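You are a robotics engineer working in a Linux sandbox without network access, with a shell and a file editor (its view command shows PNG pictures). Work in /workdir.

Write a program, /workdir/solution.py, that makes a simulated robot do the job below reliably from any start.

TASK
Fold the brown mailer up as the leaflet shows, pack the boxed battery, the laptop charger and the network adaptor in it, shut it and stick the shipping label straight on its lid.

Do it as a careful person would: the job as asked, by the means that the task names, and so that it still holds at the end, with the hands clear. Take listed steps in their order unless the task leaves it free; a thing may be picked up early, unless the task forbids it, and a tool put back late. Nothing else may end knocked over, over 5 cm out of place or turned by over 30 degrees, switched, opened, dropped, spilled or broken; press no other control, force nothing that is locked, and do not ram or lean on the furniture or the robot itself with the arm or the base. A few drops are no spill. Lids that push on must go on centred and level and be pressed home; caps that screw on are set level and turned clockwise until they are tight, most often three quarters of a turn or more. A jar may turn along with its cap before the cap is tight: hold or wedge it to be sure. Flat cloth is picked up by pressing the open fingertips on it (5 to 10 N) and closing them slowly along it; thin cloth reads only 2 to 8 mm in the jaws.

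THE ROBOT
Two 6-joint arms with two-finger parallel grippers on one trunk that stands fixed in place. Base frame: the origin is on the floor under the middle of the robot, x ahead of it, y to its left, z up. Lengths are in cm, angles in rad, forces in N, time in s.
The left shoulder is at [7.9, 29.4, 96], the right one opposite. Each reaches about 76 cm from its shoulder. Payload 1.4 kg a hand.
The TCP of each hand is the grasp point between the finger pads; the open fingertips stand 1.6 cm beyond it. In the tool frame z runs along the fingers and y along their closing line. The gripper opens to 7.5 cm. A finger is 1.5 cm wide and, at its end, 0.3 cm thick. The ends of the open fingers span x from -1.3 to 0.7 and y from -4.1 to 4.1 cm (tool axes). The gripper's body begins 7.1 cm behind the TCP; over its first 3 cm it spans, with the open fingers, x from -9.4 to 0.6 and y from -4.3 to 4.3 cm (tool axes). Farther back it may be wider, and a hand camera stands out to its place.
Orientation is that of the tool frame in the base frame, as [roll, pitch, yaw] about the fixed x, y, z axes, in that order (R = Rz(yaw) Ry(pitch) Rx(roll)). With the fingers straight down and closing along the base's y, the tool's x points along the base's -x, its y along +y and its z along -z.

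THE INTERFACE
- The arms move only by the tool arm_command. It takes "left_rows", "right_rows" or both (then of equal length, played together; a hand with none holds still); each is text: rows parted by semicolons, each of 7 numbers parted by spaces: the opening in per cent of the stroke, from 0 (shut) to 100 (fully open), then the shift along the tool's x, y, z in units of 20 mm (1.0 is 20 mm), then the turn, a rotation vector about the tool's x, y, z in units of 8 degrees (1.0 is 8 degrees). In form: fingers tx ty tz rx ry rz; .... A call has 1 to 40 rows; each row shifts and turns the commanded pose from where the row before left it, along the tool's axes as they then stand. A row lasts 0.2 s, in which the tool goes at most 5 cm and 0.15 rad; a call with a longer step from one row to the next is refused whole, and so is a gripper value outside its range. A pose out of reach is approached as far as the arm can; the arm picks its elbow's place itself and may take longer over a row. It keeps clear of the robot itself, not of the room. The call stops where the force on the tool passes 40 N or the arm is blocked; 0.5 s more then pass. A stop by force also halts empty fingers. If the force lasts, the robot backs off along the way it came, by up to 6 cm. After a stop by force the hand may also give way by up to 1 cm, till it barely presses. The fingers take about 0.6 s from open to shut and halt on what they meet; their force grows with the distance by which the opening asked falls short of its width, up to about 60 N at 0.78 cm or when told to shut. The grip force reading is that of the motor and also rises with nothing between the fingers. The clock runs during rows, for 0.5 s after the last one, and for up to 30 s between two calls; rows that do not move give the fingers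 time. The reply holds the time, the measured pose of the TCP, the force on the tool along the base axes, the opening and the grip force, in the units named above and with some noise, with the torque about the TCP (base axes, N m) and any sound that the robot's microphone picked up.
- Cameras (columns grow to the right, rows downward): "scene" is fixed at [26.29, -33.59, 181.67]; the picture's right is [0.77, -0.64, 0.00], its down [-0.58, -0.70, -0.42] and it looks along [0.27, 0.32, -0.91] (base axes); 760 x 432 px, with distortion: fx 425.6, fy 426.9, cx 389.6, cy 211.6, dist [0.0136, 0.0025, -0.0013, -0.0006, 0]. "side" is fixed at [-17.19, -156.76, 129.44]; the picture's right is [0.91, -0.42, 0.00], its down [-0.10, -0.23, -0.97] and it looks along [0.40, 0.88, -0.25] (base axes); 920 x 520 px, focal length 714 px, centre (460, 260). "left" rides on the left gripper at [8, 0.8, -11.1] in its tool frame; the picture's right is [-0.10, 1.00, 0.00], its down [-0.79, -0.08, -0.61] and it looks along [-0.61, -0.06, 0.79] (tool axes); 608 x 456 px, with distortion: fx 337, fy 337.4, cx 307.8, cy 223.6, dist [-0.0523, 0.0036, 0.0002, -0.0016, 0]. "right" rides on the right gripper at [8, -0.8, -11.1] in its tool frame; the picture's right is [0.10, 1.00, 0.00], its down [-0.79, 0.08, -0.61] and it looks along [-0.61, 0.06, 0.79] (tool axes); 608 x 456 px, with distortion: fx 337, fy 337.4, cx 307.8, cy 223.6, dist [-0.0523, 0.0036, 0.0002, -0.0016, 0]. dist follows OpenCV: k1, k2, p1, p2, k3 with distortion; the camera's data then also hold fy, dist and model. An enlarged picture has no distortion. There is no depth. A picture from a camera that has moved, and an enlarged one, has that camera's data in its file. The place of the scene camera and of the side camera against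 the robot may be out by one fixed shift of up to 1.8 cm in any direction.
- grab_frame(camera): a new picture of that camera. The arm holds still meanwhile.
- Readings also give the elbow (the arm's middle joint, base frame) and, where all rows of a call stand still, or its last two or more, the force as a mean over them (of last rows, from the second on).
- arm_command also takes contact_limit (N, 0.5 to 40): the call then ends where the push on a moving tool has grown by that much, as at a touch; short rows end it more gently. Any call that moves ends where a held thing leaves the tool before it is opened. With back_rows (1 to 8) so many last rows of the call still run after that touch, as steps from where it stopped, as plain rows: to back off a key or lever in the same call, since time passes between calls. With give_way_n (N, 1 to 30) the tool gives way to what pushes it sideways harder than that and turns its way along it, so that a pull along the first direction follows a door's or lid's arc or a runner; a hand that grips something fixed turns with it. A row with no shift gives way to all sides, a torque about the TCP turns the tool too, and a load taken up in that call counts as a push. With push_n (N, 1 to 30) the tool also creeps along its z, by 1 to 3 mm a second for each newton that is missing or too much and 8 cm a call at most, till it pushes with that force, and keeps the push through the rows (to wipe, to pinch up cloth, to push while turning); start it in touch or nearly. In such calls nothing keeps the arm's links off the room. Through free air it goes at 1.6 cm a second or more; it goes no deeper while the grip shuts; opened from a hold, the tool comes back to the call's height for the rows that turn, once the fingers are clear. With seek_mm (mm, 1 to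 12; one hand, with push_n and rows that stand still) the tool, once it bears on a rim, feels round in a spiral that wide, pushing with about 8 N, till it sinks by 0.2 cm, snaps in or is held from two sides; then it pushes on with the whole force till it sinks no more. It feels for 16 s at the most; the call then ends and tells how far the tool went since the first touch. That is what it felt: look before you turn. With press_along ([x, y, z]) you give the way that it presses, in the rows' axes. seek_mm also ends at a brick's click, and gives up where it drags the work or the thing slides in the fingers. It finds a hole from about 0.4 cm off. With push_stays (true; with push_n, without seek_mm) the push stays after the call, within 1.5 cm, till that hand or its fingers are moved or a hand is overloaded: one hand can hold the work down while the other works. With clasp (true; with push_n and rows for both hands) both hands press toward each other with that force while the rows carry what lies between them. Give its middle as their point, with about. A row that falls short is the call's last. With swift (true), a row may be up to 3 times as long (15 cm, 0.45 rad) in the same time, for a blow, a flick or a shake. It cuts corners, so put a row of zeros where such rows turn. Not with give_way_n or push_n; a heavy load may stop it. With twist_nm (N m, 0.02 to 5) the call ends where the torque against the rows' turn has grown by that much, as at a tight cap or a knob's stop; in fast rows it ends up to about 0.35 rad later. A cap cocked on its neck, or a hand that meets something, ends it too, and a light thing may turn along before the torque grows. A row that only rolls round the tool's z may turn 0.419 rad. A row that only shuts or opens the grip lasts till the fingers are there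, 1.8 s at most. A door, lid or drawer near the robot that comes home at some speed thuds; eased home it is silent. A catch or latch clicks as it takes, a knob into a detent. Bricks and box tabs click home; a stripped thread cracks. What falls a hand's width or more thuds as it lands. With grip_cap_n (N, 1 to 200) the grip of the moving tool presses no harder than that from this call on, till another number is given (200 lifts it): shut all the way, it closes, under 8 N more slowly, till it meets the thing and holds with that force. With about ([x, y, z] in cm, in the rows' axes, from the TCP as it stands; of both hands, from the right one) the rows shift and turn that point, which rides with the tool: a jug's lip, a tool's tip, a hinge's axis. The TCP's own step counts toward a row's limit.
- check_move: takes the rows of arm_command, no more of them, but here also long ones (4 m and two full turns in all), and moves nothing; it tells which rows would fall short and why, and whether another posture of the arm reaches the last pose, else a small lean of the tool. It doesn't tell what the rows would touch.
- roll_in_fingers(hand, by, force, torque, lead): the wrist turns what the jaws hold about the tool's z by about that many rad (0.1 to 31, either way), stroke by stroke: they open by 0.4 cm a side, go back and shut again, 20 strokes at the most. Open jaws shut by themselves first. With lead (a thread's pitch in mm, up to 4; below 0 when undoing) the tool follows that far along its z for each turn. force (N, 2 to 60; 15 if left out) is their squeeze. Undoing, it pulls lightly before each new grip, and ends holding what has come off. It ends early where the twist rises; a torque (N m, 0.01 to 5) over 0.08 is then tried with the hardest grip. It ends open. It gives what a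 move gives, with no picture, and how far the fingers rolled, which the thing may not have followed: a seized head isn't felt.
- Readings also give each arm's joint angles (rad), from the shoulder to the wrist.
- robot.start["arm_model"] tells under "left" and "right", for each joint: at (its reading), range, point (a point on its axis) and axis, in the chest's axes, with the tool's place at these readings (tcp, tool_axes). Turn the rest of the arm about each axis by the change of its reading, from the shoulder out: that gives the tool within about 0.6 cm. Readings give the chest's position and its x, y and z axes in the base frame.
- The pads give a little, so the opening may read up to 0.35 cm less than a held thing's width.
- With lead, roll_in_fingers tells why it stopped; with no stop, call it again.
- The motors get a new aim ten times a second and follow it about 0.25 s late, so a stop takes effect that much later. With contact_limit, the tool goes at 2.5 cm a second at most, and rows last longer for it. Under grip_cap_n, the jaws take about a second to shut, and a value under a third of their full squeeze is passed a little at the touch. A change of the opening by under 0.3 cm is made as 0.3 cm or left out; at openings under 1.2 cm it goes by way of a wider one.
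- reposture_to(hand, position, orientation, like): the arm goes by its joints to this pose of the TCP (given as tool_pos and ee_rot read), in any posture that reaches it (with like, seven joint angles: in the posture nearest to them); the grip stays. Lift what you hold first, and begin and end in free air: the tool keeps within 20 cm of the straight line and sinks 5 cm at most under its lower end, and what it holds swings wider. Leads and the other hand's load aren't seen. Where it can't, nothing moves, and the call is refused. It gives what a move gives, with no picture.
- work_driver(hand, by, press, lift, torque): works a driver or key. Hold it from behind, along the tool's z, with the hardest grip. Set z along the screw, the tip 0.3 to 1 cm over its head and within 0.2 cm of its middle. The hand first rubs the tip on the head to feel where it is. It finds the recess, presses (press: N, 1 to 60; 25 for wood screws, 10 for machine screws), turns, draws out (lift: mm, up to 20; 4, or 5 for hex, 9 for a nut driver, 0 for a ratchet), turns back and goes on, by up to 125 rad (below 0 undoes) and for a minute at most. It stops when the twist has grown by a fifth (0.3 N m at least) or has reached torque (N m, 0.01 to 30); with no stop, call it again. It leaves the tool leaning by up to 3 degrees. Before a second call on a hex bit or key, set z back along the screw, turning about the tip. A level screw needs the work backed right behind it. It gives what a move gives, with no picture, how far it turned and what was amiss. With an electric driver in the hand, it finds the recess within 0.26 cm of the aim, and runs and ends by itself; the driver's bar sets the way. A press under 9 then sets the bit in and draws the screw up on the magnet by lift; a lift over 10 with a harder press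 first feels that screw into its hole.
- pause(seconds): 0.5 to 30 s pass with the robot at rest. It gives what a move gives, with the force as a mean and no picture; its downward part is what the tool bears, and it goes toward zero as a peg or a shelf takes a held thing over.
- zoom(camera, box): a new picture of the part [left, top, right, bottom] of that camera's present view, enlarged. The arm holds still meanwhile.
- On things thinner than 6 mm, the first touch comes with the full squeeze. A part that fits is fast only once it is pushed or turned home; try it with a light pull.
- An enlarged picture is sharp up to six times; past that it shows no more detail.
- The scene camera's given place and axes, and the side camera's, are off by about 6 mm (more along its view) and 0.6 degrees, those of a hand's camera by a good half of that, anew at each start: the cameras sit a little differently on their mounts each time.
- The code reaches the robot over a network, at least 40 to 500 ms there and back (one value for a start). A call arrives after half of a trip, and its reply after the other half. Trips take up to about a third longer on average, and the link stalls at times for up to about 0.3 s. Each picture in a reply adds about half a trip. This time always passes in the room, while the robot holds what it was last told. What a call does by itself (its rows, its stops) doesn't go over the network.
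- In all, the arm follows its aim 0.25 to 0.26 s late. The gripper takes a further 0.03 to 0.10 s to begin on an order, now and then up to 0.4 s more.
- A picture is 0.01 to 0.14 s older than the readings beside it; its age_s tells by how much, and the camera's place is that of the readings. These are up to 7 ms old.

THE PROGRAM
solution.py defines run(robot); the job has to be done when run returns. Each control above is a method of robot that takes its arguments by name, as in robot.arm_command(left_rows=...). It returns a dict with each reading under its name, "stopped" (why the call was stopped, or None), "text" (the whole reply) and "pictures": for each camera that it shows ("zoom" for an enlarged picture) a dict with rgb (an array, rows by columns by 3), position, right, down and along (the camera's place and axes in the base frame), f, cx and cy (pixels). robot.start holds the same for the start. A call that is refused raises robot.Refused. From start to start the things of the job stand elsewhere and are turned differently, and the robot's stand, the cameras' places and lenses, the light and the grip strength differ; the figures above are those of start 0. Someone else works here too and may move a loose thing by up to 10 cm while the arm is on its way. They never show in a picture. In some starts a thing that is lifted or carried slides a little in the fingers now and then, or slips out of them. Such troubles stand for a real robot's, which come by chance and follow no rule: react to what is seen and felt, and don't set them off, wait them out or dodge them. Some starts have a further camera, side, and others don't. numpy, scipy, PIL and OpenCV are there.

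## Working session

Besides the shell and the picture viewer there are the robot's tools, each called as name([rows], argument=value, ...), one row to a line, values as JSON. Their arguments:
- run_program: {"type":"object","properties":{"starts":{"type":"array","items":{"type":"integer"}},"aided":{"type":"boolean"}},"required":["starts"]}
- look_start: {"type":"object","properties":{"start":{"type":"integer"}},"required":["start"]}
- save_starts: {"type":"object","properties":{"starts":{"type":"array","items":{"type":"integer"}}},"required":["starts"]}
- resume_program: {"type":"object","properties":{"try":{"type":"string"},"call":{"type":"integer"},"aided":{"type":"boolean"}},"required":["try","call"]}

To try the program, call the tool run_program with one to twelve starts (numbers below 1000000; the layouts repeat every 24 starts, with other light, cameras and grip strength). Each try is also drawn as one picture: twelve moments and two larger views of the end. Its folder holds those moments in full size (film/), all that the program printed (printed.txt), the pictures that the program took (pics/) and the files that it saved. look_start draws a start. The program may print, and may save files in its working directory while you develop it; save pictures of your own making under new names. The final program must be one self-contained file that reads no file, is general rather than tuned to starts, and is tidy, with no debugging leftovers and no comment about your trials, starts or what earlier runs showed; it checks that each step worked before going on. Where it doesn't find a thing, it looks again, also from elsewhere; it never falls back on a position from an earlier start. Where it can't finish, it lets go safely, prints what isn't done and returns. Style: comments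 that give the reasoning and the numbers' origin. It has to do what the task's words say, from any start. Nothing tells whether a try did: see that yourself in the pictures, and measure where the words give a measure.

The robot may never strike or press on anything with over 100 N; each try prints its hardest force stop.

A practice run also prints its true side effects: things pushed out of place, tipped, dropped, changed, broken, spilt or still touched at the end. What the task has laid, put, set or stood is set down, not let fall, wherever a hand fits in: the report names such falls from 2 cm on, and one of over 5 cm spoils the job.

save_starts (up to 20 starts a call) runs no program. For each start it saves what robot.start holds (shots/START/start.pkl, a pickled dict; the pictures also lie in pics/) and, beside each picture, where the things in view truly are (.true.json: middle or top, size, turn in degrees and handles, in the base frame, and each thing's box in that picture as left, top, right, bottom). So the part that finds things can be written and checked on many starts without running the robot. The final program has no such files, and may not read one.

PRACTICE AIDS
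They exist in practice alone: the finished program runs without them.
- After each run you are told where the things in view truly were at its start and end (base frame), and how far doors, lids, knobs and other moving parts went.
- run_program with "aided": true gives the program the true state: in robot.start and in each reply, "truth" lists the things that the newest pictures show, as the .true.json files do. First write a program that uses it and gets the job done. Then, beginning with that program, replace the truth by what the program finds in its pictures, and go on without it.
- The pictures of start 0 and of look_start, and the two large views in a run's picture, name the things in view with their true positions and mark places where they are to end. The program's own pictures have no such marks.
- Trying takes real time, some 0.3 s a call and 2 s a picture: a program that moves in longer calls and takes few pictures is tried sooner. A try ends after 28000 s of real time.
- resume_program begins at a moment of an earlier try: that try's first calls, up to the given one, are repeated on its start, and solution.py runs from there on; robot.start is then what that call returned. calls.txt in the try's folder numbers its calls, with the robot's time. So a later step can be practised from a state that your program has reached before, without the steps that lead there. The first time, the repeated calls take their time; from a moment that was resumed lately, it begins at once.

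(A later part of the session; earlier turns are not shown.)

```bash
cd /workdir; cat src/60_fold.py
```

```text
# ---------------------------------------------------------------------------
# Leaflet step 2: the front and back walls
# ---------------------------------------------------------------------------
HOLD_BACK_WALL = tool((4.4, 8.7, 0.3), (-47, 2, 94))
HOLD_MIDDLE = tool((1, 0, 0.3), (-11, 3, 17))
HOLD_INNER_WALL = tool((20.5, 0, 0.3), (-40, 0, 90))
FRONT_LEANS = {0: (-16, 35, 90), 90: (-22, 40, 90)}
FRONT_UP = Fold("front", "front", (5, -10.5, -0.5), FRONT_LEANS, 26)
BEFORE_FRONT = tool((5, -13.8, 0.5), (-16, 16, 90))
FRONT_OVER = Fold("front", "front", (-4, -10.9, -0.5), {20: (-16, 22, 90), 90: FRONT_LEANS[90]}, 24)
# The back wall is raised by the flap's edge, with the side of a finger 2.8 cm above its tip.
BACK_UP = Fold("back", "flap", (8.7, 24.5, -0.9), {12: (-42, 34, -15), 60: (-62, 22, -15), 100: (-55, 5, -15)},
               28, tip=np.array([0.3, 0, -1.2]))
# Rocked and turned by turns, a pad walks on its two corners down past the lifted edge, by 2 to 3 mm a step.
# The edge is only 3 mm high, so the finger begins nearly upright, with its lowest corner sure to touch first.
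WALK = ((-5, 6, 101), (14, 6, 101), (14, 8, 78), (-15, 10, 78), (-15, 12, 100))


def at_front_edge(angle, lean=WALK[0], radius=17.02):
    """An open finger's pad against the front edge, which swings about the back crease."""
    point = (4, 4.9 - radius * math.cos(rad(angle)), radius * math.sin(rad(angle)) + 0.05)
    return one_finger(point, lean, 45, -Y)


def crack(hand):
    """No finger gets under flat card, but friction on its edge lifts it by a centimetre, and then one does.
    Tipping the card further bends the back crease, after which the front edge stays clear of the table."""
    before, edge = at_front_edge(0, radius=18.2), at_front_edge(0)
    for _ in range(4):
        hand.go(shifted(before, UP * 3), 45, margin=1.5)
        # The joints' friction takes up some 3 N, so it needs more to be sure that the tip is right down.
        hand.move([before, (before, -8 * UP), (before, -8 * UP)], 4)
        hand.move([(edge, (0, 2, -7)), (edge, (0, 7, -6)), (edge, (0, 7, -3))], 3)
        say(hand, "edge")
        felt = 17.1 + np.clip(hand.lag()[1], -1.2, 0.5)
        # Once the edge has slipped off the pad, nothing stands against the push and the hand runs ahead.
        if np.linalg.norm(hand.lag()) < 1.8:
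            hand.move([(at_front_edge(4, lean, felt), (0, 7, 1)) for lean in WALK for _ in range(2)], 6)
            say(hand, "walked")
        if np.linalg.norm(hand.lag()) < 1.8:
            lean, under = FRONT_LEANS[0], felt - 1.2
            hand.move([(at_front_edge(5, lean, felt), (0, 5, 1)), (at_front_edge(5, lean, under), (0, 2, 1))], 6)
            hand.move([(at_front_edge(angle, lean, under), rot(-X * rad(angle)) @ (0, 0, 2)) for angle in range(10, 46, 5)], 12)
            say(hand, "up")
            return hand.move([at_front_edge(angle, lean, radius) for angle, radius in ((35, under), (25, under), (18, 19))], 10)
        note("slip")
        hand.move([shifted(hand.aim, UP * 3)], 8)
    raise Trouble("the front edge slips off the finger")


def under_front(angle, front):
    """Shut fingertips under the front wall, which swings with the bottom about the back crease."""
    F = panel_frames({"bottom": angle, "front": front})["front"]
    point = np.maximum(apply(F, (5, -10.6, -0.55)), (-np.inf, -np.inf, 0.6))
    return tool(point, (-16, 35 + 0.15 * angle, 90)), F[:3, 2] * 2 * (angle > 0)


def hold_flat(hand):
    """Press the mailer on the table by the far part of an end wall. If it has tipped up, the fingers follow it down."""
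    tilt = rad(hand.cell.angles["bottom"])
    hand.press(HOLD_INNER_WALL, 25, max(100 - 120 * abs(tilt), 55), (0, 8 - 8 * math.cos(tilt), 4 + 8 * math.sin(tilt)))
    hand.cell.angles["bottom"] = 0


def raise_front(cell, hand, count):
    cell.back_off()
    holder, front = hand.other, max(cell.angles["front"] - 5, 0)
    holder.press(HOLD_BACK_WALL, 20)
    holder.move([(HOLD_BACK_WALL, (0, -4, -21))])
    if cell.angles["front"] + cell.angles["bottom"] < 9:
        crack(hand)
        hand.move([shifted(BEFORE_FRONT, UP * 2.5)], 8, 0)
    else:
        hand.go(shifted(BEFORE_FRONT, UP * 2.5), 0, margin=1.5)
    hand.move([BEFORE_FRONT, under_front(0, 0)], 4)
    # The back crease has to be bent so far that the lid stays off the table for all its weight.
    angles = np.linspace(0, 56 + 3 * count, 8)
    hand.move([under_front(angle, front) for angle in angles], 10)
    cell.arms.wait(2 + 2 * count)
    say(hand, "tipped")
    hand.move([under_front(angle, front) for angle in angles[::-1]], 12)
    cell.angles.update(bottom=20, back=20)
    holder.draw_off(UP * 5)
    holder.move([shifted(HOLD_MIDDLE, UP * 5), shifted(HOLD_MIDDLE, UP * 3)])
    holder.move([HOLD_MIDDLE, (HOLD_MIDDLE, -20 * UP)], 4)
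    say(hand, "under")
    hand.move(FRONT_UP.sweep((5 + front, 0.5), (30 + front / 2, 1.2), (60, 1)), 5)
    FRONT_UP.lead(hand, 60, 90, ([0], [1]))
    say(hand, "apex")
    hand.move(FRONT_UP.sweep((90, 1), (35, 0)), 10)
    cell.angles.update(bottom=0, front=42)
    hand.draw_off((2, -2, 3))
    # The hands change parts, so that the mailer is never let go.
    hold_flat(hand)
    holder.leave(UP * 5)


def behind_lid(back, lid, panel, point, lean, moment, drag=0.0):
    F = panel_frames({"back": back, "lid": lid})[panel]
    return tool(apply(F, (*point, -0.5)), lean), (F[:3, 2] - drag * F[:3, 1]) * moment / (point[1] - 4.9)


# Past upright the lid would take the bend in place of the back crease, so the finger slides down to the wall.
BACK_OVER = [behind_lid(*row) for row in (
    (104, 10, "flap", (6.5, 23.5), (-42, -8, -15), 30), (112, 8, "lid", (6, 19.5), (-37, -12, -15), 30, 0.4),
    (122, 4, "lid", (5, 15), (-33, -12, -15), 30, 0.4), (131, 0, "back", (3, 11.6), (-28, -12, -15), 30, 0.4),
    (138, 0, "back", (3, 11.4), (-28, -8, -15), 50), (144, 0, "back", (3, 11.4), (-28, -4, -15), 90))]
BACK_EASED = [behind_lid(*row) for row in (
    (130, 0, "back", (3, 11.4), (-28, -8, -15), 20), (112, 0, "lid", (5, 15), (-33, -12, -15), 10),
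    (95, 0, "flap", (6.5, 23.5), (-42, -8, -15), 3), (70, 0, "flap", (8, 23.5), (-55, 0, -15), 0))]


def get_behind_lid(cell, hand):
    """Come in from the side, behind the leaning lid; gives the angle at which the finger then stands."""
    angle = np.clip(cell.angles["back"] + cell.angles["lid"] * 0.6 - 9, 10, 70)
    hand.go(shifted(BACK_UP.pose(angle), X * np.interp(angle, (10, 40), (4.5, 7))), 0)
    hand.move([BACK_UP.pose(angle)], 8)
    return angle


def overbend_back(cell, hand):
    hold_flat(hand.other)
    angle = get_behind_lid(cell, hand)
    hand.move(BACK_UP.sweep((angle, 0), (angle + 20, 1), (105, 1)), 12)
    hand.move(BACK_OVER, 8)
    cell.arms.wait(4)  # a crease goes on yielding for some seconds
    say(hand, "apex")
    hand.move(BACK_EASED, 12)
    cell.angles.update(back=80, lid=2)
    hand.leave(X * 10)


def overbend_front(cell, hand):
    hold_flat(hand.other)
    angle = max(cell.angles["front"] - 25, 10)
    hand.go(shifted(FRONT_OVER.pose(angle), (0, -2, 1)), 0, margin=1.5)
    hand.move(FRONT_OVER.sweep((angle, 0), (90, 1), (133, 1.3)), 12)
    hand.move(FRONT_OVER.sweep((133, 1.3), (143, 3.3)), 8)
    cell.arms.wait(4)
    say(hand, "apex")
    hand.move(FRONT_OVER.sweep((143, 2), (70, 0)))
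    cell.angles["front"] = 82
    hand.leave((0, -2, 5))


def wall_needs(side):
    """One hand raises the front wall and then holds the mailer, while the other one sets both walls."""
    return ([(side, T) for T in (at_front_edge(0, radius=18.2), at_front_edge(4, WALK[2]), BEFORE_FRONT, HOLD_INNER_WALL)]
            + [(OTHER[side], T) for T in (HOLD_BACK_WALL, shifted(BACK_UP.pose(10), X * 4.5), BACK_UP.pose(35),
                                          shifted(FRONT_OVER.pose(17), (0, -2, 1)), BACK_OVER[-1][0])])


def fold_walls(cell):
    hand = Hand(cell, max(SIDES, key=lambda side: best_place(cell, wall_needs(side))[1]))
    make_room(cell, wall_needs(hand.side))
    fold_until(cell, "raise the front wall", dict(front=28, back=7), ["lid"], lambda n: raise_front(cell, hand, n))
    fold_until(cell, "set the back wall", dict(back=66, lid=-20), ["flap", "left back ear", "right back ear"],
               lambda _: overbend_back(cell, hand.other))
    fold_until(cell, "set the front wall", dict(front=70), [], lambda _: overbend_front(cell, hand.other))
    hand.leave(UP * 4)


# ---------------------------------------------------------------------------
# Leaflet steps 3 to 5: ears, outer walls, inner walls. One hand holds the
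# mailer by its front wall or by its lid, which also keeps that wall upright.
# ---------------------------------------------------------------------------
WAY_OFF = {"front": (1, -0.5, 6), "lid": (9.5, 0, 1.5)}


def on_front_wall(angle):
    return tool(on_panel("front", (6, -9.1, 0), {"front": angle}), rot(X * rad(90 - angle)) @ axes(-20, 0, 90))


def on_lid(lid, back=89):
    """Pinching the lid's edge, between its hinge and the wing."""
    turned = panel_frames({"back": back, "lid": lid})["lid"] @ inv(panel_frames({"back": 90})["lid"])
    return turned @ tool((7.8, 4.9, 12), (-63, -1, -90))


def lid_needs(side):
    return [(side, T) for T in (shifted(on_lid(0), WAY_OFF["lid"]), on_lid(0, 83))]


def pinch(hand, panel="front", angle=88):
    """Take hold of the front wall or the lid, stand that wall at an angle, and press the mailer on the table with it."""
    cell, wall = hand.cell, "front" if panel == "front" else "back"
    if (cell.pinching, cell.pinched) != (hand.side, panel):
        unpinch(cell)
        T = on_front_wall(cell.angles[wall]) if panel == "front" else on_lid(cell.angles["lid"], cell.angles[wall])
        hand.check_reach(T)
        hand.go(shifted(T, WAY_OFF[panel]), 55, margin=1.5)
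        hand.move([T], 10)
        hand.set_opening(0, 4, grip_cap_n=200)
        cell.pinching, cell.pinched = hand.side, panel
        if not 0.1 < cell.arms.width(hand.side) < 0.5:
            raise Trouble("the %s is not between the fingers" % panel)
    elif abs(cell.angles[wall] - angle) < 2.5:
        return
    held, force = (on_front_wall(angle), 15) if panel == "front" else (on_lid(0, angle), 10)
    hand.move([(held, cell.arms.push[hand.side][2] * UP), (held, -force * UP)], 8)
    cell.angles.update({wall: angle, "lid": cell.angles["lid"] * (panel == "front")})


def unpinch(cell):
    if cell.pinching:
        hand, cell.pinching = Hand(cell, cell.pinching), None
        hand.move([hand.aim])
        hand.set_opening(45)
        hand.leave(WAY_OFF[cell.pinched])
        inspect(cell, ["front"] if cell.pinched == "front" else ["back", "lid"])


def ear_fold(wall, angle=88):
    y, lean = (-6.8, (-58, 15, -10)) if wall == "front" else (6.8, (-55, 35, -30))
    return Fold("right %s ear" % wall, "right %s ear" % wall, (13.1, y, -0.6), {0: lean}, 9, {wall: angle})


def fold_ear(cell, hand, wall, count):
    # Past upright a wall would lower its ear onto the flat end wall, where it jams. By the lid it is held less surely.
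    pinch(hand.other, *(("front", 88 - 4 * count) if wall == "front" else ("lid", 85 - 4 * count)))
    name = hand.own(wall + " ear")
    fold, first = ear_fold(wall, cell.angles[wall]), min(cell.angles[name] - 25, 45)
    hand.go(shifted(fold.pose(first), (3, 0, 1)), 0, margin=1.5)
    hand.move(fold.sweep((first, 0), (first + 45, 1), (90, 1), (138, 1 + 0.5 * count)), 6)
    cell.arms.wait(3)
    say(hand, "apex")
    hand.move(fold.sweep((138, 1), (65, 0)), 10)
    cell.angles[name] = 85
    hand.leave((6, 0, 3))


def ear_needs(side, wall):
    fold = ear_fold(wall)
    held = [(OTHER[side], on_front_wall(88))] if wall == "front" else lid_needs(OTHER[side])
    return held + [(side, shifted(fold.pose(-35), (3, 0, 1))), (side, fold.pose(138))]


def fold_in_ears(cell):
    for side, wall in (("left", "front"), ("left", "back"), ("right", "back"), ("right", "front")):
        hand = Hand(cell, side)
        make_room(cell, ear_needs(side, wall), OTHER[side])
        fold_until(cell, "fold in the %s %s ear" % (side, wall), {hand.own(wall + " ear"): 60}, [],
                   lambda n: fold_ear(cell, hand, wall, n))


def behind_end_wall(outer, roll, y, lean=(-52, 20, -8), force=0.0, opening=0):
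    """The inner finger on the outside of the inner wall, near its end; roll is the bend of the two top creases."""
    F = panel_frames({"right outer": outer, "right top": roll / 2, "right inner": roll / 2})["right inner"]
    point = apply(F, (np.interp(roll, (10, 60), (23.3, 22.6)), y, -0.5))
    point[2] = max(point[2], 1.0)  # pushed along the table, the fingertip would dig in
    return one_finger(point, lean, opening, -X), F[:3, 2] * force, opening


def rolling(outer, roll, force=0.0):
    """The fingers open as they roll the inner wall over, so that one of them stays outside the outer wall."""
    share, upright = np.interp(roll, (10, 90), (0, 1)), np.interp(outer, (45, 90), (0, 1))
    return behind_end_wall(outer, roll, 0.8 + 1.2 * share, (-52 + 32 * share * upright, 28 + 5 * (upright + share), 8 * share - 8),
                           force, np.clip((roll - 10) * 2.5, 0, 100))


def raise_end_wall(cell, hand, count):
    """The holding hand lifts the whole mailer a little, so that a finger gets under the flat wall."""
    holder, under = hand.other, behind_end_wall(0, 0, -2)[0]
    pinch(holder)
    hand.go(shifted(under, (4, 0, 3)), 0, margin=1.5)
    hand.move([shifted(under, X * 4)], 8)
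    held = holder.aim
    holder.move([held, shifted(held, UP * (4.6 + count))], 6)
    hand.move([under], 10)
    holder.move([held, (held, -15 * UP)], 5)
    say(hand, "under")
    hand.move([behind_end_wall(a, 0, -2, force=1.3) for a in range(5, 96, 10)], 8)
    cell.arms.wait(2)
    say(hand, "apex")
    hand.move([behind_end_wall(a, 0, -2) for a in range(85, 24, -10)])
    cell.angles[hand.own("outer")] = 36
    hand.leave((4, 0, 1))


def straighten_back(cell, hand):
    angle = get_behind_lid(cell, hand)
    hand.move(BACK_UP.sweep((angle, 0), (96, 0.6)))
    say(hand, "apex", BACK_UP.tip)
    hand.move(BACK_UP.sweep((96, 0.5), (72, 0)))
    cell.angles["back"] = 84
    hand.leave(X * 10)


def astride_end_wall(angle, reach, push=(0, 0, 0), opening=None, tx=0):
    """One finger outside the upright outer wall, the other on the inner wall, which hangs from its top
    at an angle below level, at some reach from there."""
    x, _, z = np.array([9.63, 0, 7.45]) + rot(-Y * rad(angle)) @ (-reach, 0, 0.15)
    opening = opening or (10.47 - x) / STROKE
    return one_finger((x, 2.5, z), (tx, 40, 0), opening, -X), push, opening


def below_end_wall(outer, force=0.0):
    """The outer one of the open fingers on the outside of the outer wall."""
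    F = panel_frames({"right outer": outer})["right outer"]
    lean = between(outer, (70, 90), ((-52, 28, -8), (-25, 38, 0)))
    return one_finger(apply(F, (15.7, 2, -0.3)), lean, 100, X), F[:3, 2] * force


def roll_end_wall(cell, hand):
    first = max(cell.angles[hand.own("outer")] - 22, 8)
    if cell.angles[hand.own("top")] + cell.angles[hand.own("inner")] < 50:
        hand.go(shifted(rolling(first, 0)[0], (4, 0, 0.5)), 0, margin=1.5)
        hand.move([rolling(a, 0) for a in np.linspace(first, 40, 4)] + [rolling(a, 5, 1.3) for a in range(55, 96, 10)], 10)
        say(hand, "up")
        hand.move([rolling(90, roll, 2.5) for roll in range(10, 101, 10)], 6)
    else:
        # A wall that has sprung open again stands half rolled; pushed by its end, it would jam on the ears.
        hand.go(shifted(below_end_wall(first)[0], (5, 0, 1)), 100, margin=1.5)
        hand.move([below_end_wall(a, a / 30) for a in np.linspace(first, 90, 8)], 6)
    say(hand, "rolled")
    hand.move([astride_end_wall(*row) for row in (
        (15, 4.5, (0, 0, -3), 80, -10), (25, 4.4, (-1, 0, -4), 67), (45, 4.6, (-2, 0, -4)),
        (58, 5, (-2, 0, -3)), (70, 5, (-1, 0, -2)), (80, 4.9), (90, 4.9))], 3)


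def lock_end_wall(cell, hand, count):
    # The ear of a leaning back wall stands so high that it keeps the tab from its slot, and lifting the mailer
    # has let that wall sag. Once one end is locked, it holds the front wall and mostly the back wall too.
    first = cell.angles[hand.other.own("outer")] < 80
    pinch(hand.other, "front" if first or cell.angles["back"] > 84 else "lid", 89)
    if first and (count == 0 or cell.angles["back"] < 83):
        straighten_back(cell, hand)
    cell.arms.clicked = False
    T = astride_end_wall(90, 5.2)[0]
    # A wall that is down but not locked stays where it is by friction.
    if cell.angles[hand.own("outer")] > 80 and cell.angles[hand.own("top")] + cell.angles[hand.own("inner")] > 160:
        hand.go(T @ pose(p=-UP * 9), 40, margin=1.5)
        hand.move([T], 6)
    else:
        roll_end_wall(cell, hand)
    # Right down, the two walls and the ears between them read 0.85 cm. Low fingers have the most leverage for that.
    for _ in range(3):
        hand.set_opening(0, 4)
        shut = cell.arms.width(hand.side)
        say(hand, "shut")
        if not 1.1 < shut < 2.2:
            break
        hand.move([hand.aim] * 2 + [shifted(T, -0.3 * UP)] * 2, 4, (shut + 0.6) / STROKE)
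    if not 0.5 < shut < 1.6 or np.linalg.norm(hand.lag()) > 2:
        raise Trouble("the end wall is not between the fingers")
    # The tab drops into its slot once the wall's top is pressed down (by the palm) and the walls are squeezed.
    hand.move([T] * 3, opening=22)
    snug = (shut + 0.06) / STROKE
    for force, opening in ((5, 22), (5, snug), (28, snug), (28, 22), (28, shut / STROKE), (28, 22), (32, snug), (32, snug - 2)):
        hand.move([(T, wrench(T, -force * UP, np.array([0.3, 0, -7.0])))] * 2, opening=opening)
        if cell.arms.clicked:
            break
    say(hand, "locked %s" % force)
    hand.set_opening(22)
    hand.move([T])
    hand.set_opening(40, 2)
    cell.angles.update({hand.own(part): 90 for part in ("outer", "top", "inner", "front ear", "back ear")})
    hand.leave(T[:3, 2] * -9)


def end_needs(side):
    return [(OTHER[side], on_front_wall(88))] + [(side, T) for T in (
        shifted(behind_end_wall(0, 0, -2)[0], X * 4), shifted(rolling(15, 0)[0], X * 4), astride_end_wall(90, 5)[0])]


def raise_end(cell, hand):
    make_room(cell, end_needs(hand.side), hand.other.side)
    fold_until(cell, "raise the %s wall" % hand.side, {hand.own("outer"): 18}, ["back"], lambda n: raise_end_wall(cell, hand, n))


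def roll_end(cell, hand):
    def look():
        # A click vouches for the inner wall, which is hard to see.
        inspect(cell, ["back", *map(hand.own, ("outer",) if cell.arms.clicked else ("outer", "top", "inner"))])

    needs = end_needs(hand.side)
    if cell.angles[hand.other.own("outer")] < 80:
        needs += [(hand.side, T) for T in (shifted(BACK_UP.pose(60), X * 7), BACK_UP.pose(96))]
    elif cell.angles["back"] <= 84:
        needs += lid_needs(hand.other.side)
    make_room(cell, needs, hand.other.side)
    until(cell, "lock the %s wall" % hand.side, lambda: cell.arms.clicked and cell.angles[hand.own("outer")] > 80,
          lambda n: lock_end_wall(cell, hand, n), look, 6)
```

```bash
cd /workdir; sed -n '/^== ears/,/^== ends/p' runs/154_start56/log.txt | cut -c1-200 | tail -42
```

```text
   place 38.7 0.0 -88 -> 37.5 7.5 -82 1.9
  see 467 
   place 37.8 7.6 -83 -> 37.8 7.6 -83 1.5
    apex l [ 8.6  3.7 19.9] lag [ 0.1  0.1 -0.2] F [ 0. -1. -0.] w0.00
    up l [ 9.1  0.6 13.4] lag [ 0.2  0.2 -0.3] F [-3.  1. -1.] w0.00
    rolled l [8.9 1.5 6.2] lag [0.1 1.  0.2] F [-2.  5. -8.] w7.50
    shut l [9.8 2.5 3. ] lag [ 0.2  0.  -0.4] F [-1.  4. -6.] w0.86
   SHORT 482 left hand out of reach, approached as far as the arm can: row 8 (row 8: the arm would meet the robot's body; short by 0.5 cm and 0.017 rad)
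   SHORT 484 left hand out of reach, approached as far as the arm can: row 3 (row 3: the arm would meet the robot's body; short by 2.5 cm and 0.087 rad)
   again lock the left wall a row fell short
  see 503 f80 b80 l0 lt0/41 li0/65
  see 512 b80 lo51 lt53/41 li53/65
   place 37.3 7.1 -82 -> 37.3 7.1 -82 1.5
    apex l [ 8.7  3.9 19.7] lag [-0.  -0.2  0.1] F [ 0. -1. -0.] w0.00
    rolled l [7.1 1.6 7.1] lag [ 0.1 -0.1 -0.1] F [-2. -1.  0.] w7.46
    shut l [10.3  2.5  2.5] lag [-0.3  0.   0. ] F [-1.  0. -0.] w0.84
   SHORT 530 left hand out of reach, approached as far as the arm can: row 8 (row 8: the arm would meet the robot's body; short by 0.9 cm and 0.035 rad)
   SHORT 532 left hand out of reach, approached as far as the arm can: row 3 (row 3: the arm would meet the robot's body; short by 2.9 cm and 0.105 rad)
   again lock the left wall a row fell short
  see 551 f80 b84 l-3
  see 560 b84 lo52 lt54/41 li53/66
   place 37.2 7.4 -81 -> 37.5 7.5 -82 1.9
  see 567 
  see 580 f80
    apex l [ 8.8  3.9 19.7] lag [-0.1 -0.1  0. ] F [-0. -1. -0.] w0.00
    rolled l [6.9 1.6 7.2] lag [ 0.3 -0.1 -0.2] F [-2. -0.  0.] w7.50
    shut l [10.2  2.2  2.5] lag [-0.2  0.3  0.1] F [-1.  2. -2.] w0.84
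   SHORT 598 left hand out of reach, approached as far as the arm can: row 8 (row 8: the arm would meet the robot's body; short by 0.8 cm and 0.035 rad)
    600 heard: click
   SHORT 600 left hand out of reach, approached as far as the arm can: row 3 (row 3: the arm would meet the robot's body; short by 2.6 cm and 0.087 rad)
   again lock the left wall a row fell short
  see 619 f89 b91 l-1 lo52/90 lt54/85 li53/94
  see 628 b91 lo91 lt54/85 li53/94
   place 37.5 7.6 -82 -> 39.0 0.0 -89 3.0
  see 635 lt54/85 li53/94
    up r [ 9.1  0.8 13.3] lag [ 0.1  0.  -0.2] F [-2.  1. -1.] w0.00
    rolled r [9.4 1.7 6. ] lag [-0.4  0.7  0.4] F [-1.  2. -4.] w7.50
    shut r [10.3  2.5  2.8] lag [-0.3  0.  -0.3] F [-1.  2. -3.] w0.84
    644 heard: click
    locked 5 r [10.4  1.6  1.3] lag [-0.4  0.9  0.9] F [ 0.  0. -2.] w0.94
  see 657 b92 ro89 lt54/85 li53/95
== ends n658 t1511 p136 cpu70 39.3 0.6 -88 
```

```bash
cd /workdir; cat build.py; cat src/10_geom.py src/20_mailer.py
```

```text
import sys,glob,base64,pickle,zlib,ast,re
txt=''.join(open(p).read() for p in sorted(glob.glob('/workdir/src/*.py')))
open('/workdir/dev/lib.py','w').write(txt)
DEBUG={'say','note','audit','audit_item','audit_label'}
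def strip(txt):
    def dbg(n):
        if isinstance(n,ast.Expr):
            v=n.value.elt if isinstance(n.value,ast.ListComp) else n.value
            return isinstance(v,ast.Call) and isinstance(v.func,ast.Name) and v.func.id in DEBUG
        return isinstance(n,ast.If) and not n.orelse and all(map(dbg,n.body))
    lines=txt.split('\n'); drop=set()
    for n in ast.walk(ast.parse(txt)):
        if dbg(n): drop|=set(range(n.lineno-1,n.end_lineno))
    lines=[l for i,l in enumerate(lines) if i not in drop]
    for n in ast.walk(ast.parse('\n'.join(lines))):
        if isinstance(n,ast.ExceptHandler) and n.name and not any(isinstance(m,ast.Name) and m.id==n.name for m in ast.walk(n)):
            lines[n.lineno-1]=lines[n.lineno-1].replace(' as '+n.name,'')
    return '\n'.join(lines)
if len(sys.argv)==1: txt=strip(txt)
for e in sys.argv[1:]:
    if ':' in e:
        r,s=e.split(':'); r,*k=r.split('.'); d=glob.glob('/workdir/runs/%03d_start%s'%(int(r),k[0] if k else '*'))[0]; b=open(f'{d}/state_{s}.pkl','rb').read()
        txt+='\nRESUME[%r]=%r\n'%(e,base64.b64encode(zlib.compress(b))); print('resume',d.split('/')[-1],'call',pickle.loads(b)['n'])
    else: txt+='\n\n'+open(e).read()
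open('/workdir/solution.py','w').write(txt); compile(txt,'s','exec')
import copy
import heapq
import itertools
import math
import re

import cv2
import numpy as np
from scipy.spatial import ConvexHull
from scipy.spatial.distance import cdist
from scipy.spatial.transform import Rotation

# ---------------------------------------------------------------------------
# Geometry helpers. Lengths are in cm; poses are 4 x 4 matrices.
# ---------------------------------------------------------------------------
SIDES = ("left", "right")
OTHER = {"left": "right", "right": "left"}
UP = np.array([0.0, 0.0, 1.0])
rad = math.radians


class Trouble(Exception):
    """A step could not be done, or did not work."""


def unit(v):
    v = np.asarray(v, float)
    return v / np.linalg.norm(v)


def rot(vector):
    return cv2.Rodrigues(np.asarray(vector, float))[0]


def rotvec(R):
    return Rotation.from_matrix(R).as_rotvec()


def pose(R=None, p=(0, 0, 0)):
    T = np.eye(4)
    if R is not None:
        T[:3, :3] = R
    T[:3, 3] = p
    return T


def flat_pose(x, y, yaw, z=0.0):
    return pose(rot(UP * yaw), (x, y, z))


def yaw_of(T):
    return math.atan2(T[1, 0], T[0, 0])


def inv(T):
    return pose(T[:3, :3].T, -T[:3, :3].T @ T[:3, 3])


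def apply(T, points):
    return np.asarray(points, float) @ T[:3, :3].T + T[:3, 3]


def shifted(T, d):
    return pose(T[:3, :3], T[:3, 3] + np.asarray(d, float))


def about(point, turn):
    """The motion that turns everything about a point, by a rotation vector."""
    R = rot(turn)
    return pose(R, point - R @ point)


def blend(A, B, t):
    turn = rotvec(A[:3, :3].T @ B[:3, :3])
    return pose(A[:3, :3] @ rot(turn * t), A[:3, 3] * (1 - t) + B[:3, 3] * t)


def wrap(a):
    return (a + math.pi) % (2 * math.pi) - math.pi


def between(t, knots, rows):
    """Rows of numbers, given at some knots, interpolated at t."""
    return np.array([np.interp(t, knots, column) for column in np.transpose(rows)])


def frame(z, x):
    """Tool axes with the fingers along z and the tool's x as near to x as that allows."""
    z = unit(z)
    y = unit(np.cross(z, x))
    return np.column_stack([np.cross(y, z), y, z])


def cheapest_route(nodes, weights, passable):
    """A* from the first node to the second through any of the others; legs are only checked when they matter."""
    cost = cdist(np.multiply(nodes, weights), np.multiply(nodes, weights))
    heap, reached = [(0.0, 0.0, [0])], set()
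    while heap:
        _, spent, route = heapq.heappop(heap)
        i = route[-1]
        if i in reached or (i and not passable(nodes[route[-2]], nodes[i])):
            continue
        if i == 1:
            return [nodes[j] for j in route]
        reached.add(i)
        for j in set(range(len(nodes))) - reached:
            heapq.heappush(heap, (spent + cost[i, j] + cost[j, 1], spent + cost[i, j] + 1, route + [j]))
    return None


def adjust(residuals, x, prior, sigma, scale, rounds=3):
    """Robust Gauss-Newton fit with Gaussian priors; gives the values and their standard deviations."""
    for _ in range(rounds):
        r = residuals(x)
        J = np.column_stack([(residuals(x + d) - r) * 1e3 for d in np.diag(sigma) * 1e-3])
        # Neighbours along an edge share their errors, so each point counts as being three times as noisy.
        w = 1 / (1 + (r / scale) ** 2) / (3 * scale) ** 2
        A = J.T @ (J * w[:, None]) + np.eye(len(x))
        x = x - sigma * np.linalg.solve(A, J.T @ (w * r) + (x - prior) / sigma)
    return x, sigma * np.sqrt(np.diag(np.linalg.inv(A)))


class Slab:
    """A convex outline in its own x-y plane, as thick above that plane as below it.
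    Everything on the table is modelled as parts: pairs of a slab and its pose."""

    def __init__(self, outline, thickness):
        hull = ConvexHull(outline)
        self.outline, half = hull.points[hull.vertices], thickness / 2
        sides = np.resize(np.insert(hull.equations, 2, 0, axis=1), (12, 4))
        self.planes = np.vstack([sides, [[0, 0, 1, -half], [0, 0, -1, -half]]])
        self.corners = np.array([(*p, z) for z in (-half, half) for p in self.outline])
        rim, along = [], []
        for a, b in zip(self.outline, np.roll(self.outline, -1, 0)):
            n = math.ceil(np.linalg.norm(b - a) / 0.7)
            rim += [(*(a + (b - a) * (i + 0.5) / n), 0) for i in range(n)]
            along += [(*unit(b - a), 0)] * n
        self.rim, self.along = np.array(rim), np.array(along)
        self.rims = np.vstack([self.rim - UP * half, self.rim + UP * half])


def block(length, width, height):
    return Slab(np.array([(-1, -1), (1, -1), (1, 1), (-1, 1)]) * (length / 2, width / 2), height)


def planes_of(parts):
    return np.array([slab.planes @ inv(T) for slab, T in parts], np.float32)


def gaps(balls, planes):
    """How far each ball (x, y, z, radius) stays from the nearest of some parts."""
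    heights = planes[..., :3] @ balls[:, :3].T.astype(np.float32) + planes[..., 3:]
    beside, above = np.maximum(heights[:, :12].max(1), 0), np.maximum(heights[:, 12:].max(1), 0)
    return np.hypot(beside, above).min(0) - balls[:, 3]


def first_hit(origin, rays, planes):
    """At which multiple of its length each ray first meets a part."""
    rate = planes[..., :3] @ rays.T.astype(np.float32) + np.float32(1e-9)
    t = -(planes[..., :3] @ np.float32(origin) + planes[..., 3])[..., None] / rate
    enter, leave = np.where(rate < 0, t, 0).max(1), np.where(rate > 0, t, np.inf).min(1)
    return np.where(enter < leave, enter, np.inf).min(0)


# ---------------------------------------------------------------------------
# Arm kinematics: robot.start["arm_model"] turned back to zero readings. The
# left arm's joints 1, 5 and 6 count the other way round; here both arms use
# the right arm's signs, and joint 5 is counted from its middle.
# ---------------------------------------------------------------------------
SHOULDER = {"left": np.array([6.0, 30.0, 96.0]), "right": np.array([6.0, -30.0, 96.0])}
LINKS = np.array([[0, 0, 0], [2.0, 0, 0], [0, 0, 26.4], [-6.0, 0, 24.5], [0, 0, 7.4], [0, 0, 0]])
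JOINT_AXES = np.array([[0, 0, 1], [0, 1, 0], [0, 1, 0], [0, 1, 0], [1, 0, 0], [0, 0, 1]], float)
WRIST_TO_TCP = np.array([4.4, 0.0, 16.63])
JOINT_LOW = np.array([-2.58, -1.536, 0.035, -1.536, -1.536, -2.059])
JOINT_HIGH = np.array([2.58, 2.059, 3.054, 1.536, 1.536, 2.059])


def chain(side, q):
    """The frames of the six links and, last, of the tool."""
    T, frames = pose(p=SHOULDER[side]), []
    for link, axis, angle in zip(LINKS, JOINT_AXES, q):
        T = T @ pose(rot(axis * angle), link)
        frames.append(T)
    return frames + [T @ pose(p=WRIST_TO_TCP)]


def solve_arm(side, T):
    """Elbow-up joint angles for a tool pose, and how much room (rad) the tightest joint has left."""
    w = T[:3, 3] - T[:3, :3] @ WRIST_TO_TCP - SHOULDER[side]
    q1 = math.atan2(w[1], w[0])
    c, s = math.cos(q1), math.sin(q1)
    M = np.array([[c, s, 0], [-s, c, 0], [0, 0, 1]]) @ T[:3, :3]
    q5 = -math.asin(min(1.0, max(-1.0, M[1, 2])))
    pitch = math.atan2(M[0, 2], M[2, 2]) % (2 * math.pi)
    q6 = math.atan2(M[1, 0], M[1, 1])
    r = math.hypot(w[0], w[1]) - LINKS[1, 0] - LINKS[4, 2] * math.sin(pitch)
    h = w[2] - LINKS[4, 2] * math.cos(pitch)
    upper, fore = LINKS[2, 2], math.hypot(LINKS[3, 0], LINKS[3, 2])
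    bend = (r * r + h * h - upper ** 2 - fore ** 2) / (2 * upper * fore)
    elbow = math.acos(min(1.0, max(-1.0, bend)))
    q2 = math.atan2(r, h) - math.atan2(fore * math.sin(elbow), upper + fore * math.cos(elbow))
    q3 = elbow - math.atan2(LINKS[3, 0], LINKS[3, 2])
    q = np.array([q1, q2, q3, pitch - q2 - q3, q5, q6])
    # A nearly straight elbow counts as a limit too: there the arm has no reach to spare.
    return q, min((q - JOINT_LOW).min(), (JOINT_HIGH - q).min(), (0.97 - bend) * 3)


# ---------------------------------------------------------------------------
# The mailer. Its own frame lies on the table under the middle of its bottom
# panel: X along its length, Y from the front wall to the lid, Z up. Outlines
# are those of the flat die-cut blank, measured in enlarged pictures.
# ---------------------------------------------------------------------------
TABLE_Z = 74.0
BOARD = 0.3


def mirrored(points):
    return [(-x, y) for x, y in points[::-1]]


def both_halves(points):
    return points + mirrored(points)


def die_line():
    """name -> (parent, point on the crease, its axis, outline); a positive turn folds a panel up.
    The bottom counts as hinged to the table, since it tips up about the back crease when the lid weighs it down."""
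    panels = {
        "bottom": (None, (0, 4.9), (-1, 0), both_halves([(10.32, -4.9), (10.32, 4.9)])),
        "front": ("bottom", (0, -4.9), (-1, 0), both_halves([(9.98, -12.12), (9.98, -4.9)])),
        "back": ("bottom", (0, 4.9), (1, 0), both_halves([(9.98, 4.9), (9.98, 12.2)])),
        "lid": ("back", (0, 12.2), (1, 0), both_halves([(9.22, 12.2), (9.22, 21.68)])),
        "flap": ("lid", (0, 21.68), (1, 0), both_halves(
            [(8.68, 21.68), (8.68, 26.15), (8.52, 26.98), (8.05, 27.67), (7.33, 28.14), (6.5, 28.3)])),
    }
    ear = [(9.98, 5.23), (13.94, 5.23), (14.35, 5.64), (14.35, 10.36), (11.87, 11.83), (9.98, 11.98)]
    ends = {
        "front ear": ("front", 9.98, [(x, -y) for x, y in ear[::-1]]),
        "back ear": ("back", 9.98, ear),
        "outer": ("bottom", 10.32, [(10.32, -4.9), (10.8, -5.02), (17.62, -5.02), (17.62, 5.02),
                                    (10.8, 5.02), (10.32, 4.9)]),
        "top": ("outer", 17.62, [(17.62, -4.62), (18.31, -4.62), (18.31, 4.62), (17.62, 4.62)]),
        "inner": ("top", 18.31, [(18.31, -4.62), (25.22, -4.32), (25.22, 4.32), (18.31, 4.62)]),
        "wing": ("lid", 9.22, [(9.22, 12.46), (10.24, 12.56), (11.28, 12.93), (12.34, 13.47), (13.4, 14.27),
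                               (14.42, 15.23), (15.48, 16.48), (15.48, 18.77), (9.22, 21.0)]),
    }
    for name, (parent, x, outline) in ends.items():
        for side, s in (("left", -1), ("right", 1)):
            up = parent if parent in panels else side + " " + parent
            panels[side + " " + name] = (up, (s * x, 0), (0, -s), outline if s > 0 else mirrored(outline))
    return panels


PANELS = die_line()
CREASES = list(PANELS)
SLABS = {name: Slab(panel[3], BOARD) for name, panel in PANELS.items()}


def panel_frames(angles):
    """Where each panel's flat coordinates lie in the mailer's frame, for crease angles in degrees."""
    frames = {None: pose(p=(0, 0, BOARD / 2))}
    for name in CREASES:
        parent, point, axis, _ = PANELS[name]
        frames[name] = frames[parent] @ about(np.array([*point, 0.0]), np.array([*axis, 0.0]) * rad(angles.get(name, 0)))
    del frames[None]
    return frames


def mailer_parts(B, angles):
    return [(SLABS[name], B @ T) for name, T in panel_frames(angles).items()]


# ---------------------------------------------------------------------------
# The other things; each has its frame under its middle
# ---------------------------------------------------------------------------
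ITEM_SIZES = {"battery": (16.4, 5.6, 1.7), "charger": (9.2, 4.4, 2.3), "adaptor": (6.6, 2.6, 1.6)}
ITEM_SLABS = {name: block(*size) for name, size in ITEM_SIZES.items()}
# The label's frame lies in its middle; it juts out from the feeder toward -Y, as far as the peel edge.
LABEL = block(7.6, 7.6, 0.04)
FEEDER = block(12.0, 11.8, 7.5)
LABEL_Z = TABLE_Z + 7.5


def item_parts(name, T):
    return [(ITEM_SLABS[name], T @ pose(p=UP * ITEM_SIZES[name][2] / 2))]


def feeder_parts(L):
    return [(FEEDER, L @ pose(p=(0, 4.5, -3.75))), (LABEL, L)]
```

```bash
cd /workdir; cat src/80_label.py
```

```text
# ---------------------------------------------------------------------------
# Leaflet step 10: the label
# ---------------------------------------------------------------------------
PEEL_EDGE, STRIP = -1.27, 2.53  # in the label's frame, and by how much the label juts out over it
LABEL_PLACE = pose(p=(1.5, 0, 7.45))  # on the lid, as the leaflet draws it


def on_label(skew, way):
    """The pads 1.3 cm deep on a corner of the label's free strip, for it peels only from a corner.
    They are turned in their own plane by the skew, and the camera stands toward one way."""
    point = np.array([-2.45 - 0.9 * max(math.tan(rad(skew)), 0), -3.15, 0])
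    return mirror(way, about(point, UP * rad(skew)) @ tool(point, (0, 90, 90)) @ pose(p=UP * 0.7))


def bent_up(pitch, y=PEEL_EDGE):
    return about(np.array([0, y, 0]), -X * rad(pitch))


def label_approach(cell):
    """The pitch, skew and way round to take the label with: as flat and as straight as the arm allows."""
    rate = cell.rater("right", 50, ["label"])

    def worth(choice):
        pitch, skew, way = choice
        T = cell.label @ bent_up(pitch) @ on_label(skew, way)
        return (min(rate([T, T @ pose(p=-UP * 3), shifted(T, UP * 6)]), 1.5)
                - 0.02 * abs(skew - 5) - 0.02 * pitch - 0.7 * (way == "left"))

    return max(itertools.product(range(15, 56, 5), range(-30, 31, 5), SIDES), key=worth)


def label_needs(cell):
    G = on_label(*label_approach(cell)[1:])
    return [("right", LABEL_PLACE @ bent_up(pitch) @ G @ pose(p=-UP * back)) for pitch, back in ((30, 0), (58, 5))]


def take_label(cell):
    """Pinch the label and peel it off the feeder; gives the hand's pose in the label's frame."""
    arms, (pitch, skew, way) = cell.arms, label_approach(cell)
    G, rate = on_label(skew, way), cell.rater("right", 50)
    # The nearer the arm's posture is to that of the pinch, the more of its errors cancel.
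    looks = [cell.label @ flat_pose(0, 0, rad(turn)) @ bent_up(steep) @ G @ pose(p=(4, 0, -11))
             for turn in (0, -10, -20, -30) for steep in range(80, 44, -5)]
    cell.go("right", max(looks, key=lambda T: min(rate([T]), 1.5)), 50)
    L = find_label(cell.look_from("right"), cell.label[:2, 3], 2, 0.3)
    if L is None:
        raise Trouble("the label is not where it was")
    note("label", pitch, skew, way, perr(L, true_pose_of("label")))
    T = L @ bent_up(pitch) @ G

    def closing(angle, play=0.0):
        # The glue keeps the strip's edge from sliding on the lower pad, so the hand draws back as the strip bends up.
        return (T @ pose(p=UP * STRIP * (1 - math.cos(rad(angle)))), push,
                2 * (STRIP * math.sin(rad(angle)) + play) / STROKE)

    push = None
    around, _, opening = closing(pitch, 0.9)
    cell.go("right", around @ pose(p=-UP * 3), opening, margin=1.5, speed=10)
    push = arms.settle("right")
    arms.move("right", [(around, push)] * 2, 5)
    arms.move("right", [closing(angle) for angle in range(pitch, 19, -10)] + [(T, push)], 4)
    arms.set_opening("right", 0, 5, grip_cap_n=200)
    error = level(inv(L @ bent_up(pitch)) @ arms.at("right") @ inv(G))
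    note("  shut", apply(inv(L @ bent_up(pitch)) @ arms.at("right"), TIP), arms.width("right"))
    # A straight lift would tip the feeder (at about 14 N) before it freed the label, so the corner is curled up.
    # As long as the label is on the feeder, it holds the hand down.
    outward = 1 if way == "left" else -1
    for curl, force in ((8, 6), (14, 6), (-6, 6), (20, 9)):
        curled = L @ about(X * outward * STRIP / 2, -Y * outward * rad(curl)) @ inv(L) @ T
        arms.move("right", [(curled, push + UP * force)] * 3, 4)
        note("  lift", curl, force, "%.1f" % arms.lag("right")[2])
        if arms.lag("right")[2] < -1.2:
            arms.move("right", [shifted(curled, UP * 5), shifted(T, L[:3, :3] @ (0, -2, 10))], 6)
            return flat_pose(*error) @ G
    arms.move("right", [(T, push), (T, push), (T, push, opening), (T, push), T @ pose(p=-UP * 6)], 5)
    raise Trouble("the label stays on the feeder")


def label_in_hand(cell, G):
    """The hand's true pose in the frame of the label that it holds over the lid, where the label droops a little."""
    views, L, pinch_point = views_of_load(cell, "right", (22, 2, 32)), cell.arms.at("right") @ inv(G), apply(G, TIP)

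    def model(x):
        return [(LABEL, L @ shifted(about(pinch_point, x[3:]), x[:3]))]

    x, _ = fit_outline(views, model, "white", np.zeros(6), (0.6, 0.6, 0.4, 0.2, 0.15, 0.08), (2.0, 1.2, 0.8, 0.5, 0.3))
    audit_label(cell, views, L, G, x, [view.agreement(model(x), "white", 0.3) for view in views])
    if sum(view.agreement(model(x), "white", 0.3)[0] for view in views) < 12:
        return None
    return inv(shifted(about(pinch_point, UP * x[5]), (x[0], x[1], 0))) @ G


def lay_label(cell, G):
    """Carry the label to the lid and stick it there; does nothing but that trip if the hand turns out to be empty."""
    arms, place = cell.arms, cell.B @ LABEL_PLACE
    # Held straight, the label comes down far edge first, so that is where it has to be aimed.
    slanting = place @ bent_up(25, 3.8)
    cell.go("right", shifted(slanting @ G, UP * 4), speed=12, load=placed(inv(G), np.insert(LABEL.rim, 3, 1, axis=1)))
    push = arms.settle("right")
    G = label_in_hand(cell, G)
    if G is None:
        raise Trouble("the label is not in the hand")
    arms.move("right", [(shifted(slanting @ G, UP * 2.5), push)], 5)
    push = arms.settle("right")
    arms.move("right", [(slanting @ G, push)] + [(shifted(place @ bent_up(pitch) @ G, UP * 0.3), push)
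                                                 for pitch in (30, 40, 50, 58)], 4)
    T = place @ bent_up(58) @ G
    arms.move("right", [(T, push), (T, -7 * UP)], 3)
    arms.wait(2)
    say(Hand(cell, "right"), "laid")
    # The lower finger is drawn out from under the glue, along the strip.
    off = shifted(T, T[:3, 1] * np.sign(T[2, 1]) * 0.4)
    arms.move("right", [T, (off, None, 14), off, off])
    arms.move("right", [off @ pose(p=-UP * 5)], 3)


def label_on_lid(cell):
    """Where the label lies on the lid (x, y and turn from its proper place), or None."""
    inspect(cell, [])
    place = cell.B @ LABEL_PLACE
    view = cell.look_down(square_round(place, 14))
    x, score = search(view, [("white", [LABEL.outline])], place[2, 3], place[:2, 3], 6,
                      yaw_of(place) + np.radians(np.arange(-44, 45, 4)), 3)
    x, _ = fit_outline([view], lambda y: [(LABEL, flat_pose(*y, place[2, 3]))], "white", x, (1, 1, 0.1), (0.9, 0.5, 0.4))
    note("on lid", level(inv(place) @ flat_pose(*x)) * (1, 1, 57.3), "%.2f" % score)
    return level(inv(place) @ flat_pose(*x)) if score > 0.4 else None


def press_label(cell, L):
    """Press it on all over, from the middle out, so that nothing is pushed into a ridge."""
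    spots = [L @ tool((x, y, 0), (-15, 10, 45)) for x, y in itertools.product((0, 2.5, -2.5), (0, 2.5, -2.6))]
    cell.go("right", shifted(spots[0], UP * 4), 0)
    for T in spots:
        cell.arms.move("right", [shifted(T, UP * 2), T, (T, -9 * UP), (T, -9 * UP), T, shifted(T, UP * 2)], 8)


def stick_label(cell):
    make_room(cell, label_needs(cell))
    for _ in range(4):
        try:
            lay_label(cell, take_label(cell))
        except Trouble as trouble:
            note("again", trouble)
            cell.back_off()
        error = label_on_lid(cell)
        if error is not None:
            break
        cell.label = find_label(cell.look_down(square_round(cell.label, 24)), cell.label[:2, 3], 13)
        if cell.label is None:
            raise Trouble("the label is neither on the feeder nor on the lid")
    else:
        raise Trouble("could not take the label")
    press_label(cell, cell.B @ LABEL_PLACE @ flat_pose(*error))
    error = label_on_lid(cell)
    # The lid is 1.9 cm deeper than the label.
    if error is None or abs(error[1]) > 1.3 or abs(error[2]) > rad(8):
        raise Trouble("the label is not straight on the lid")
```

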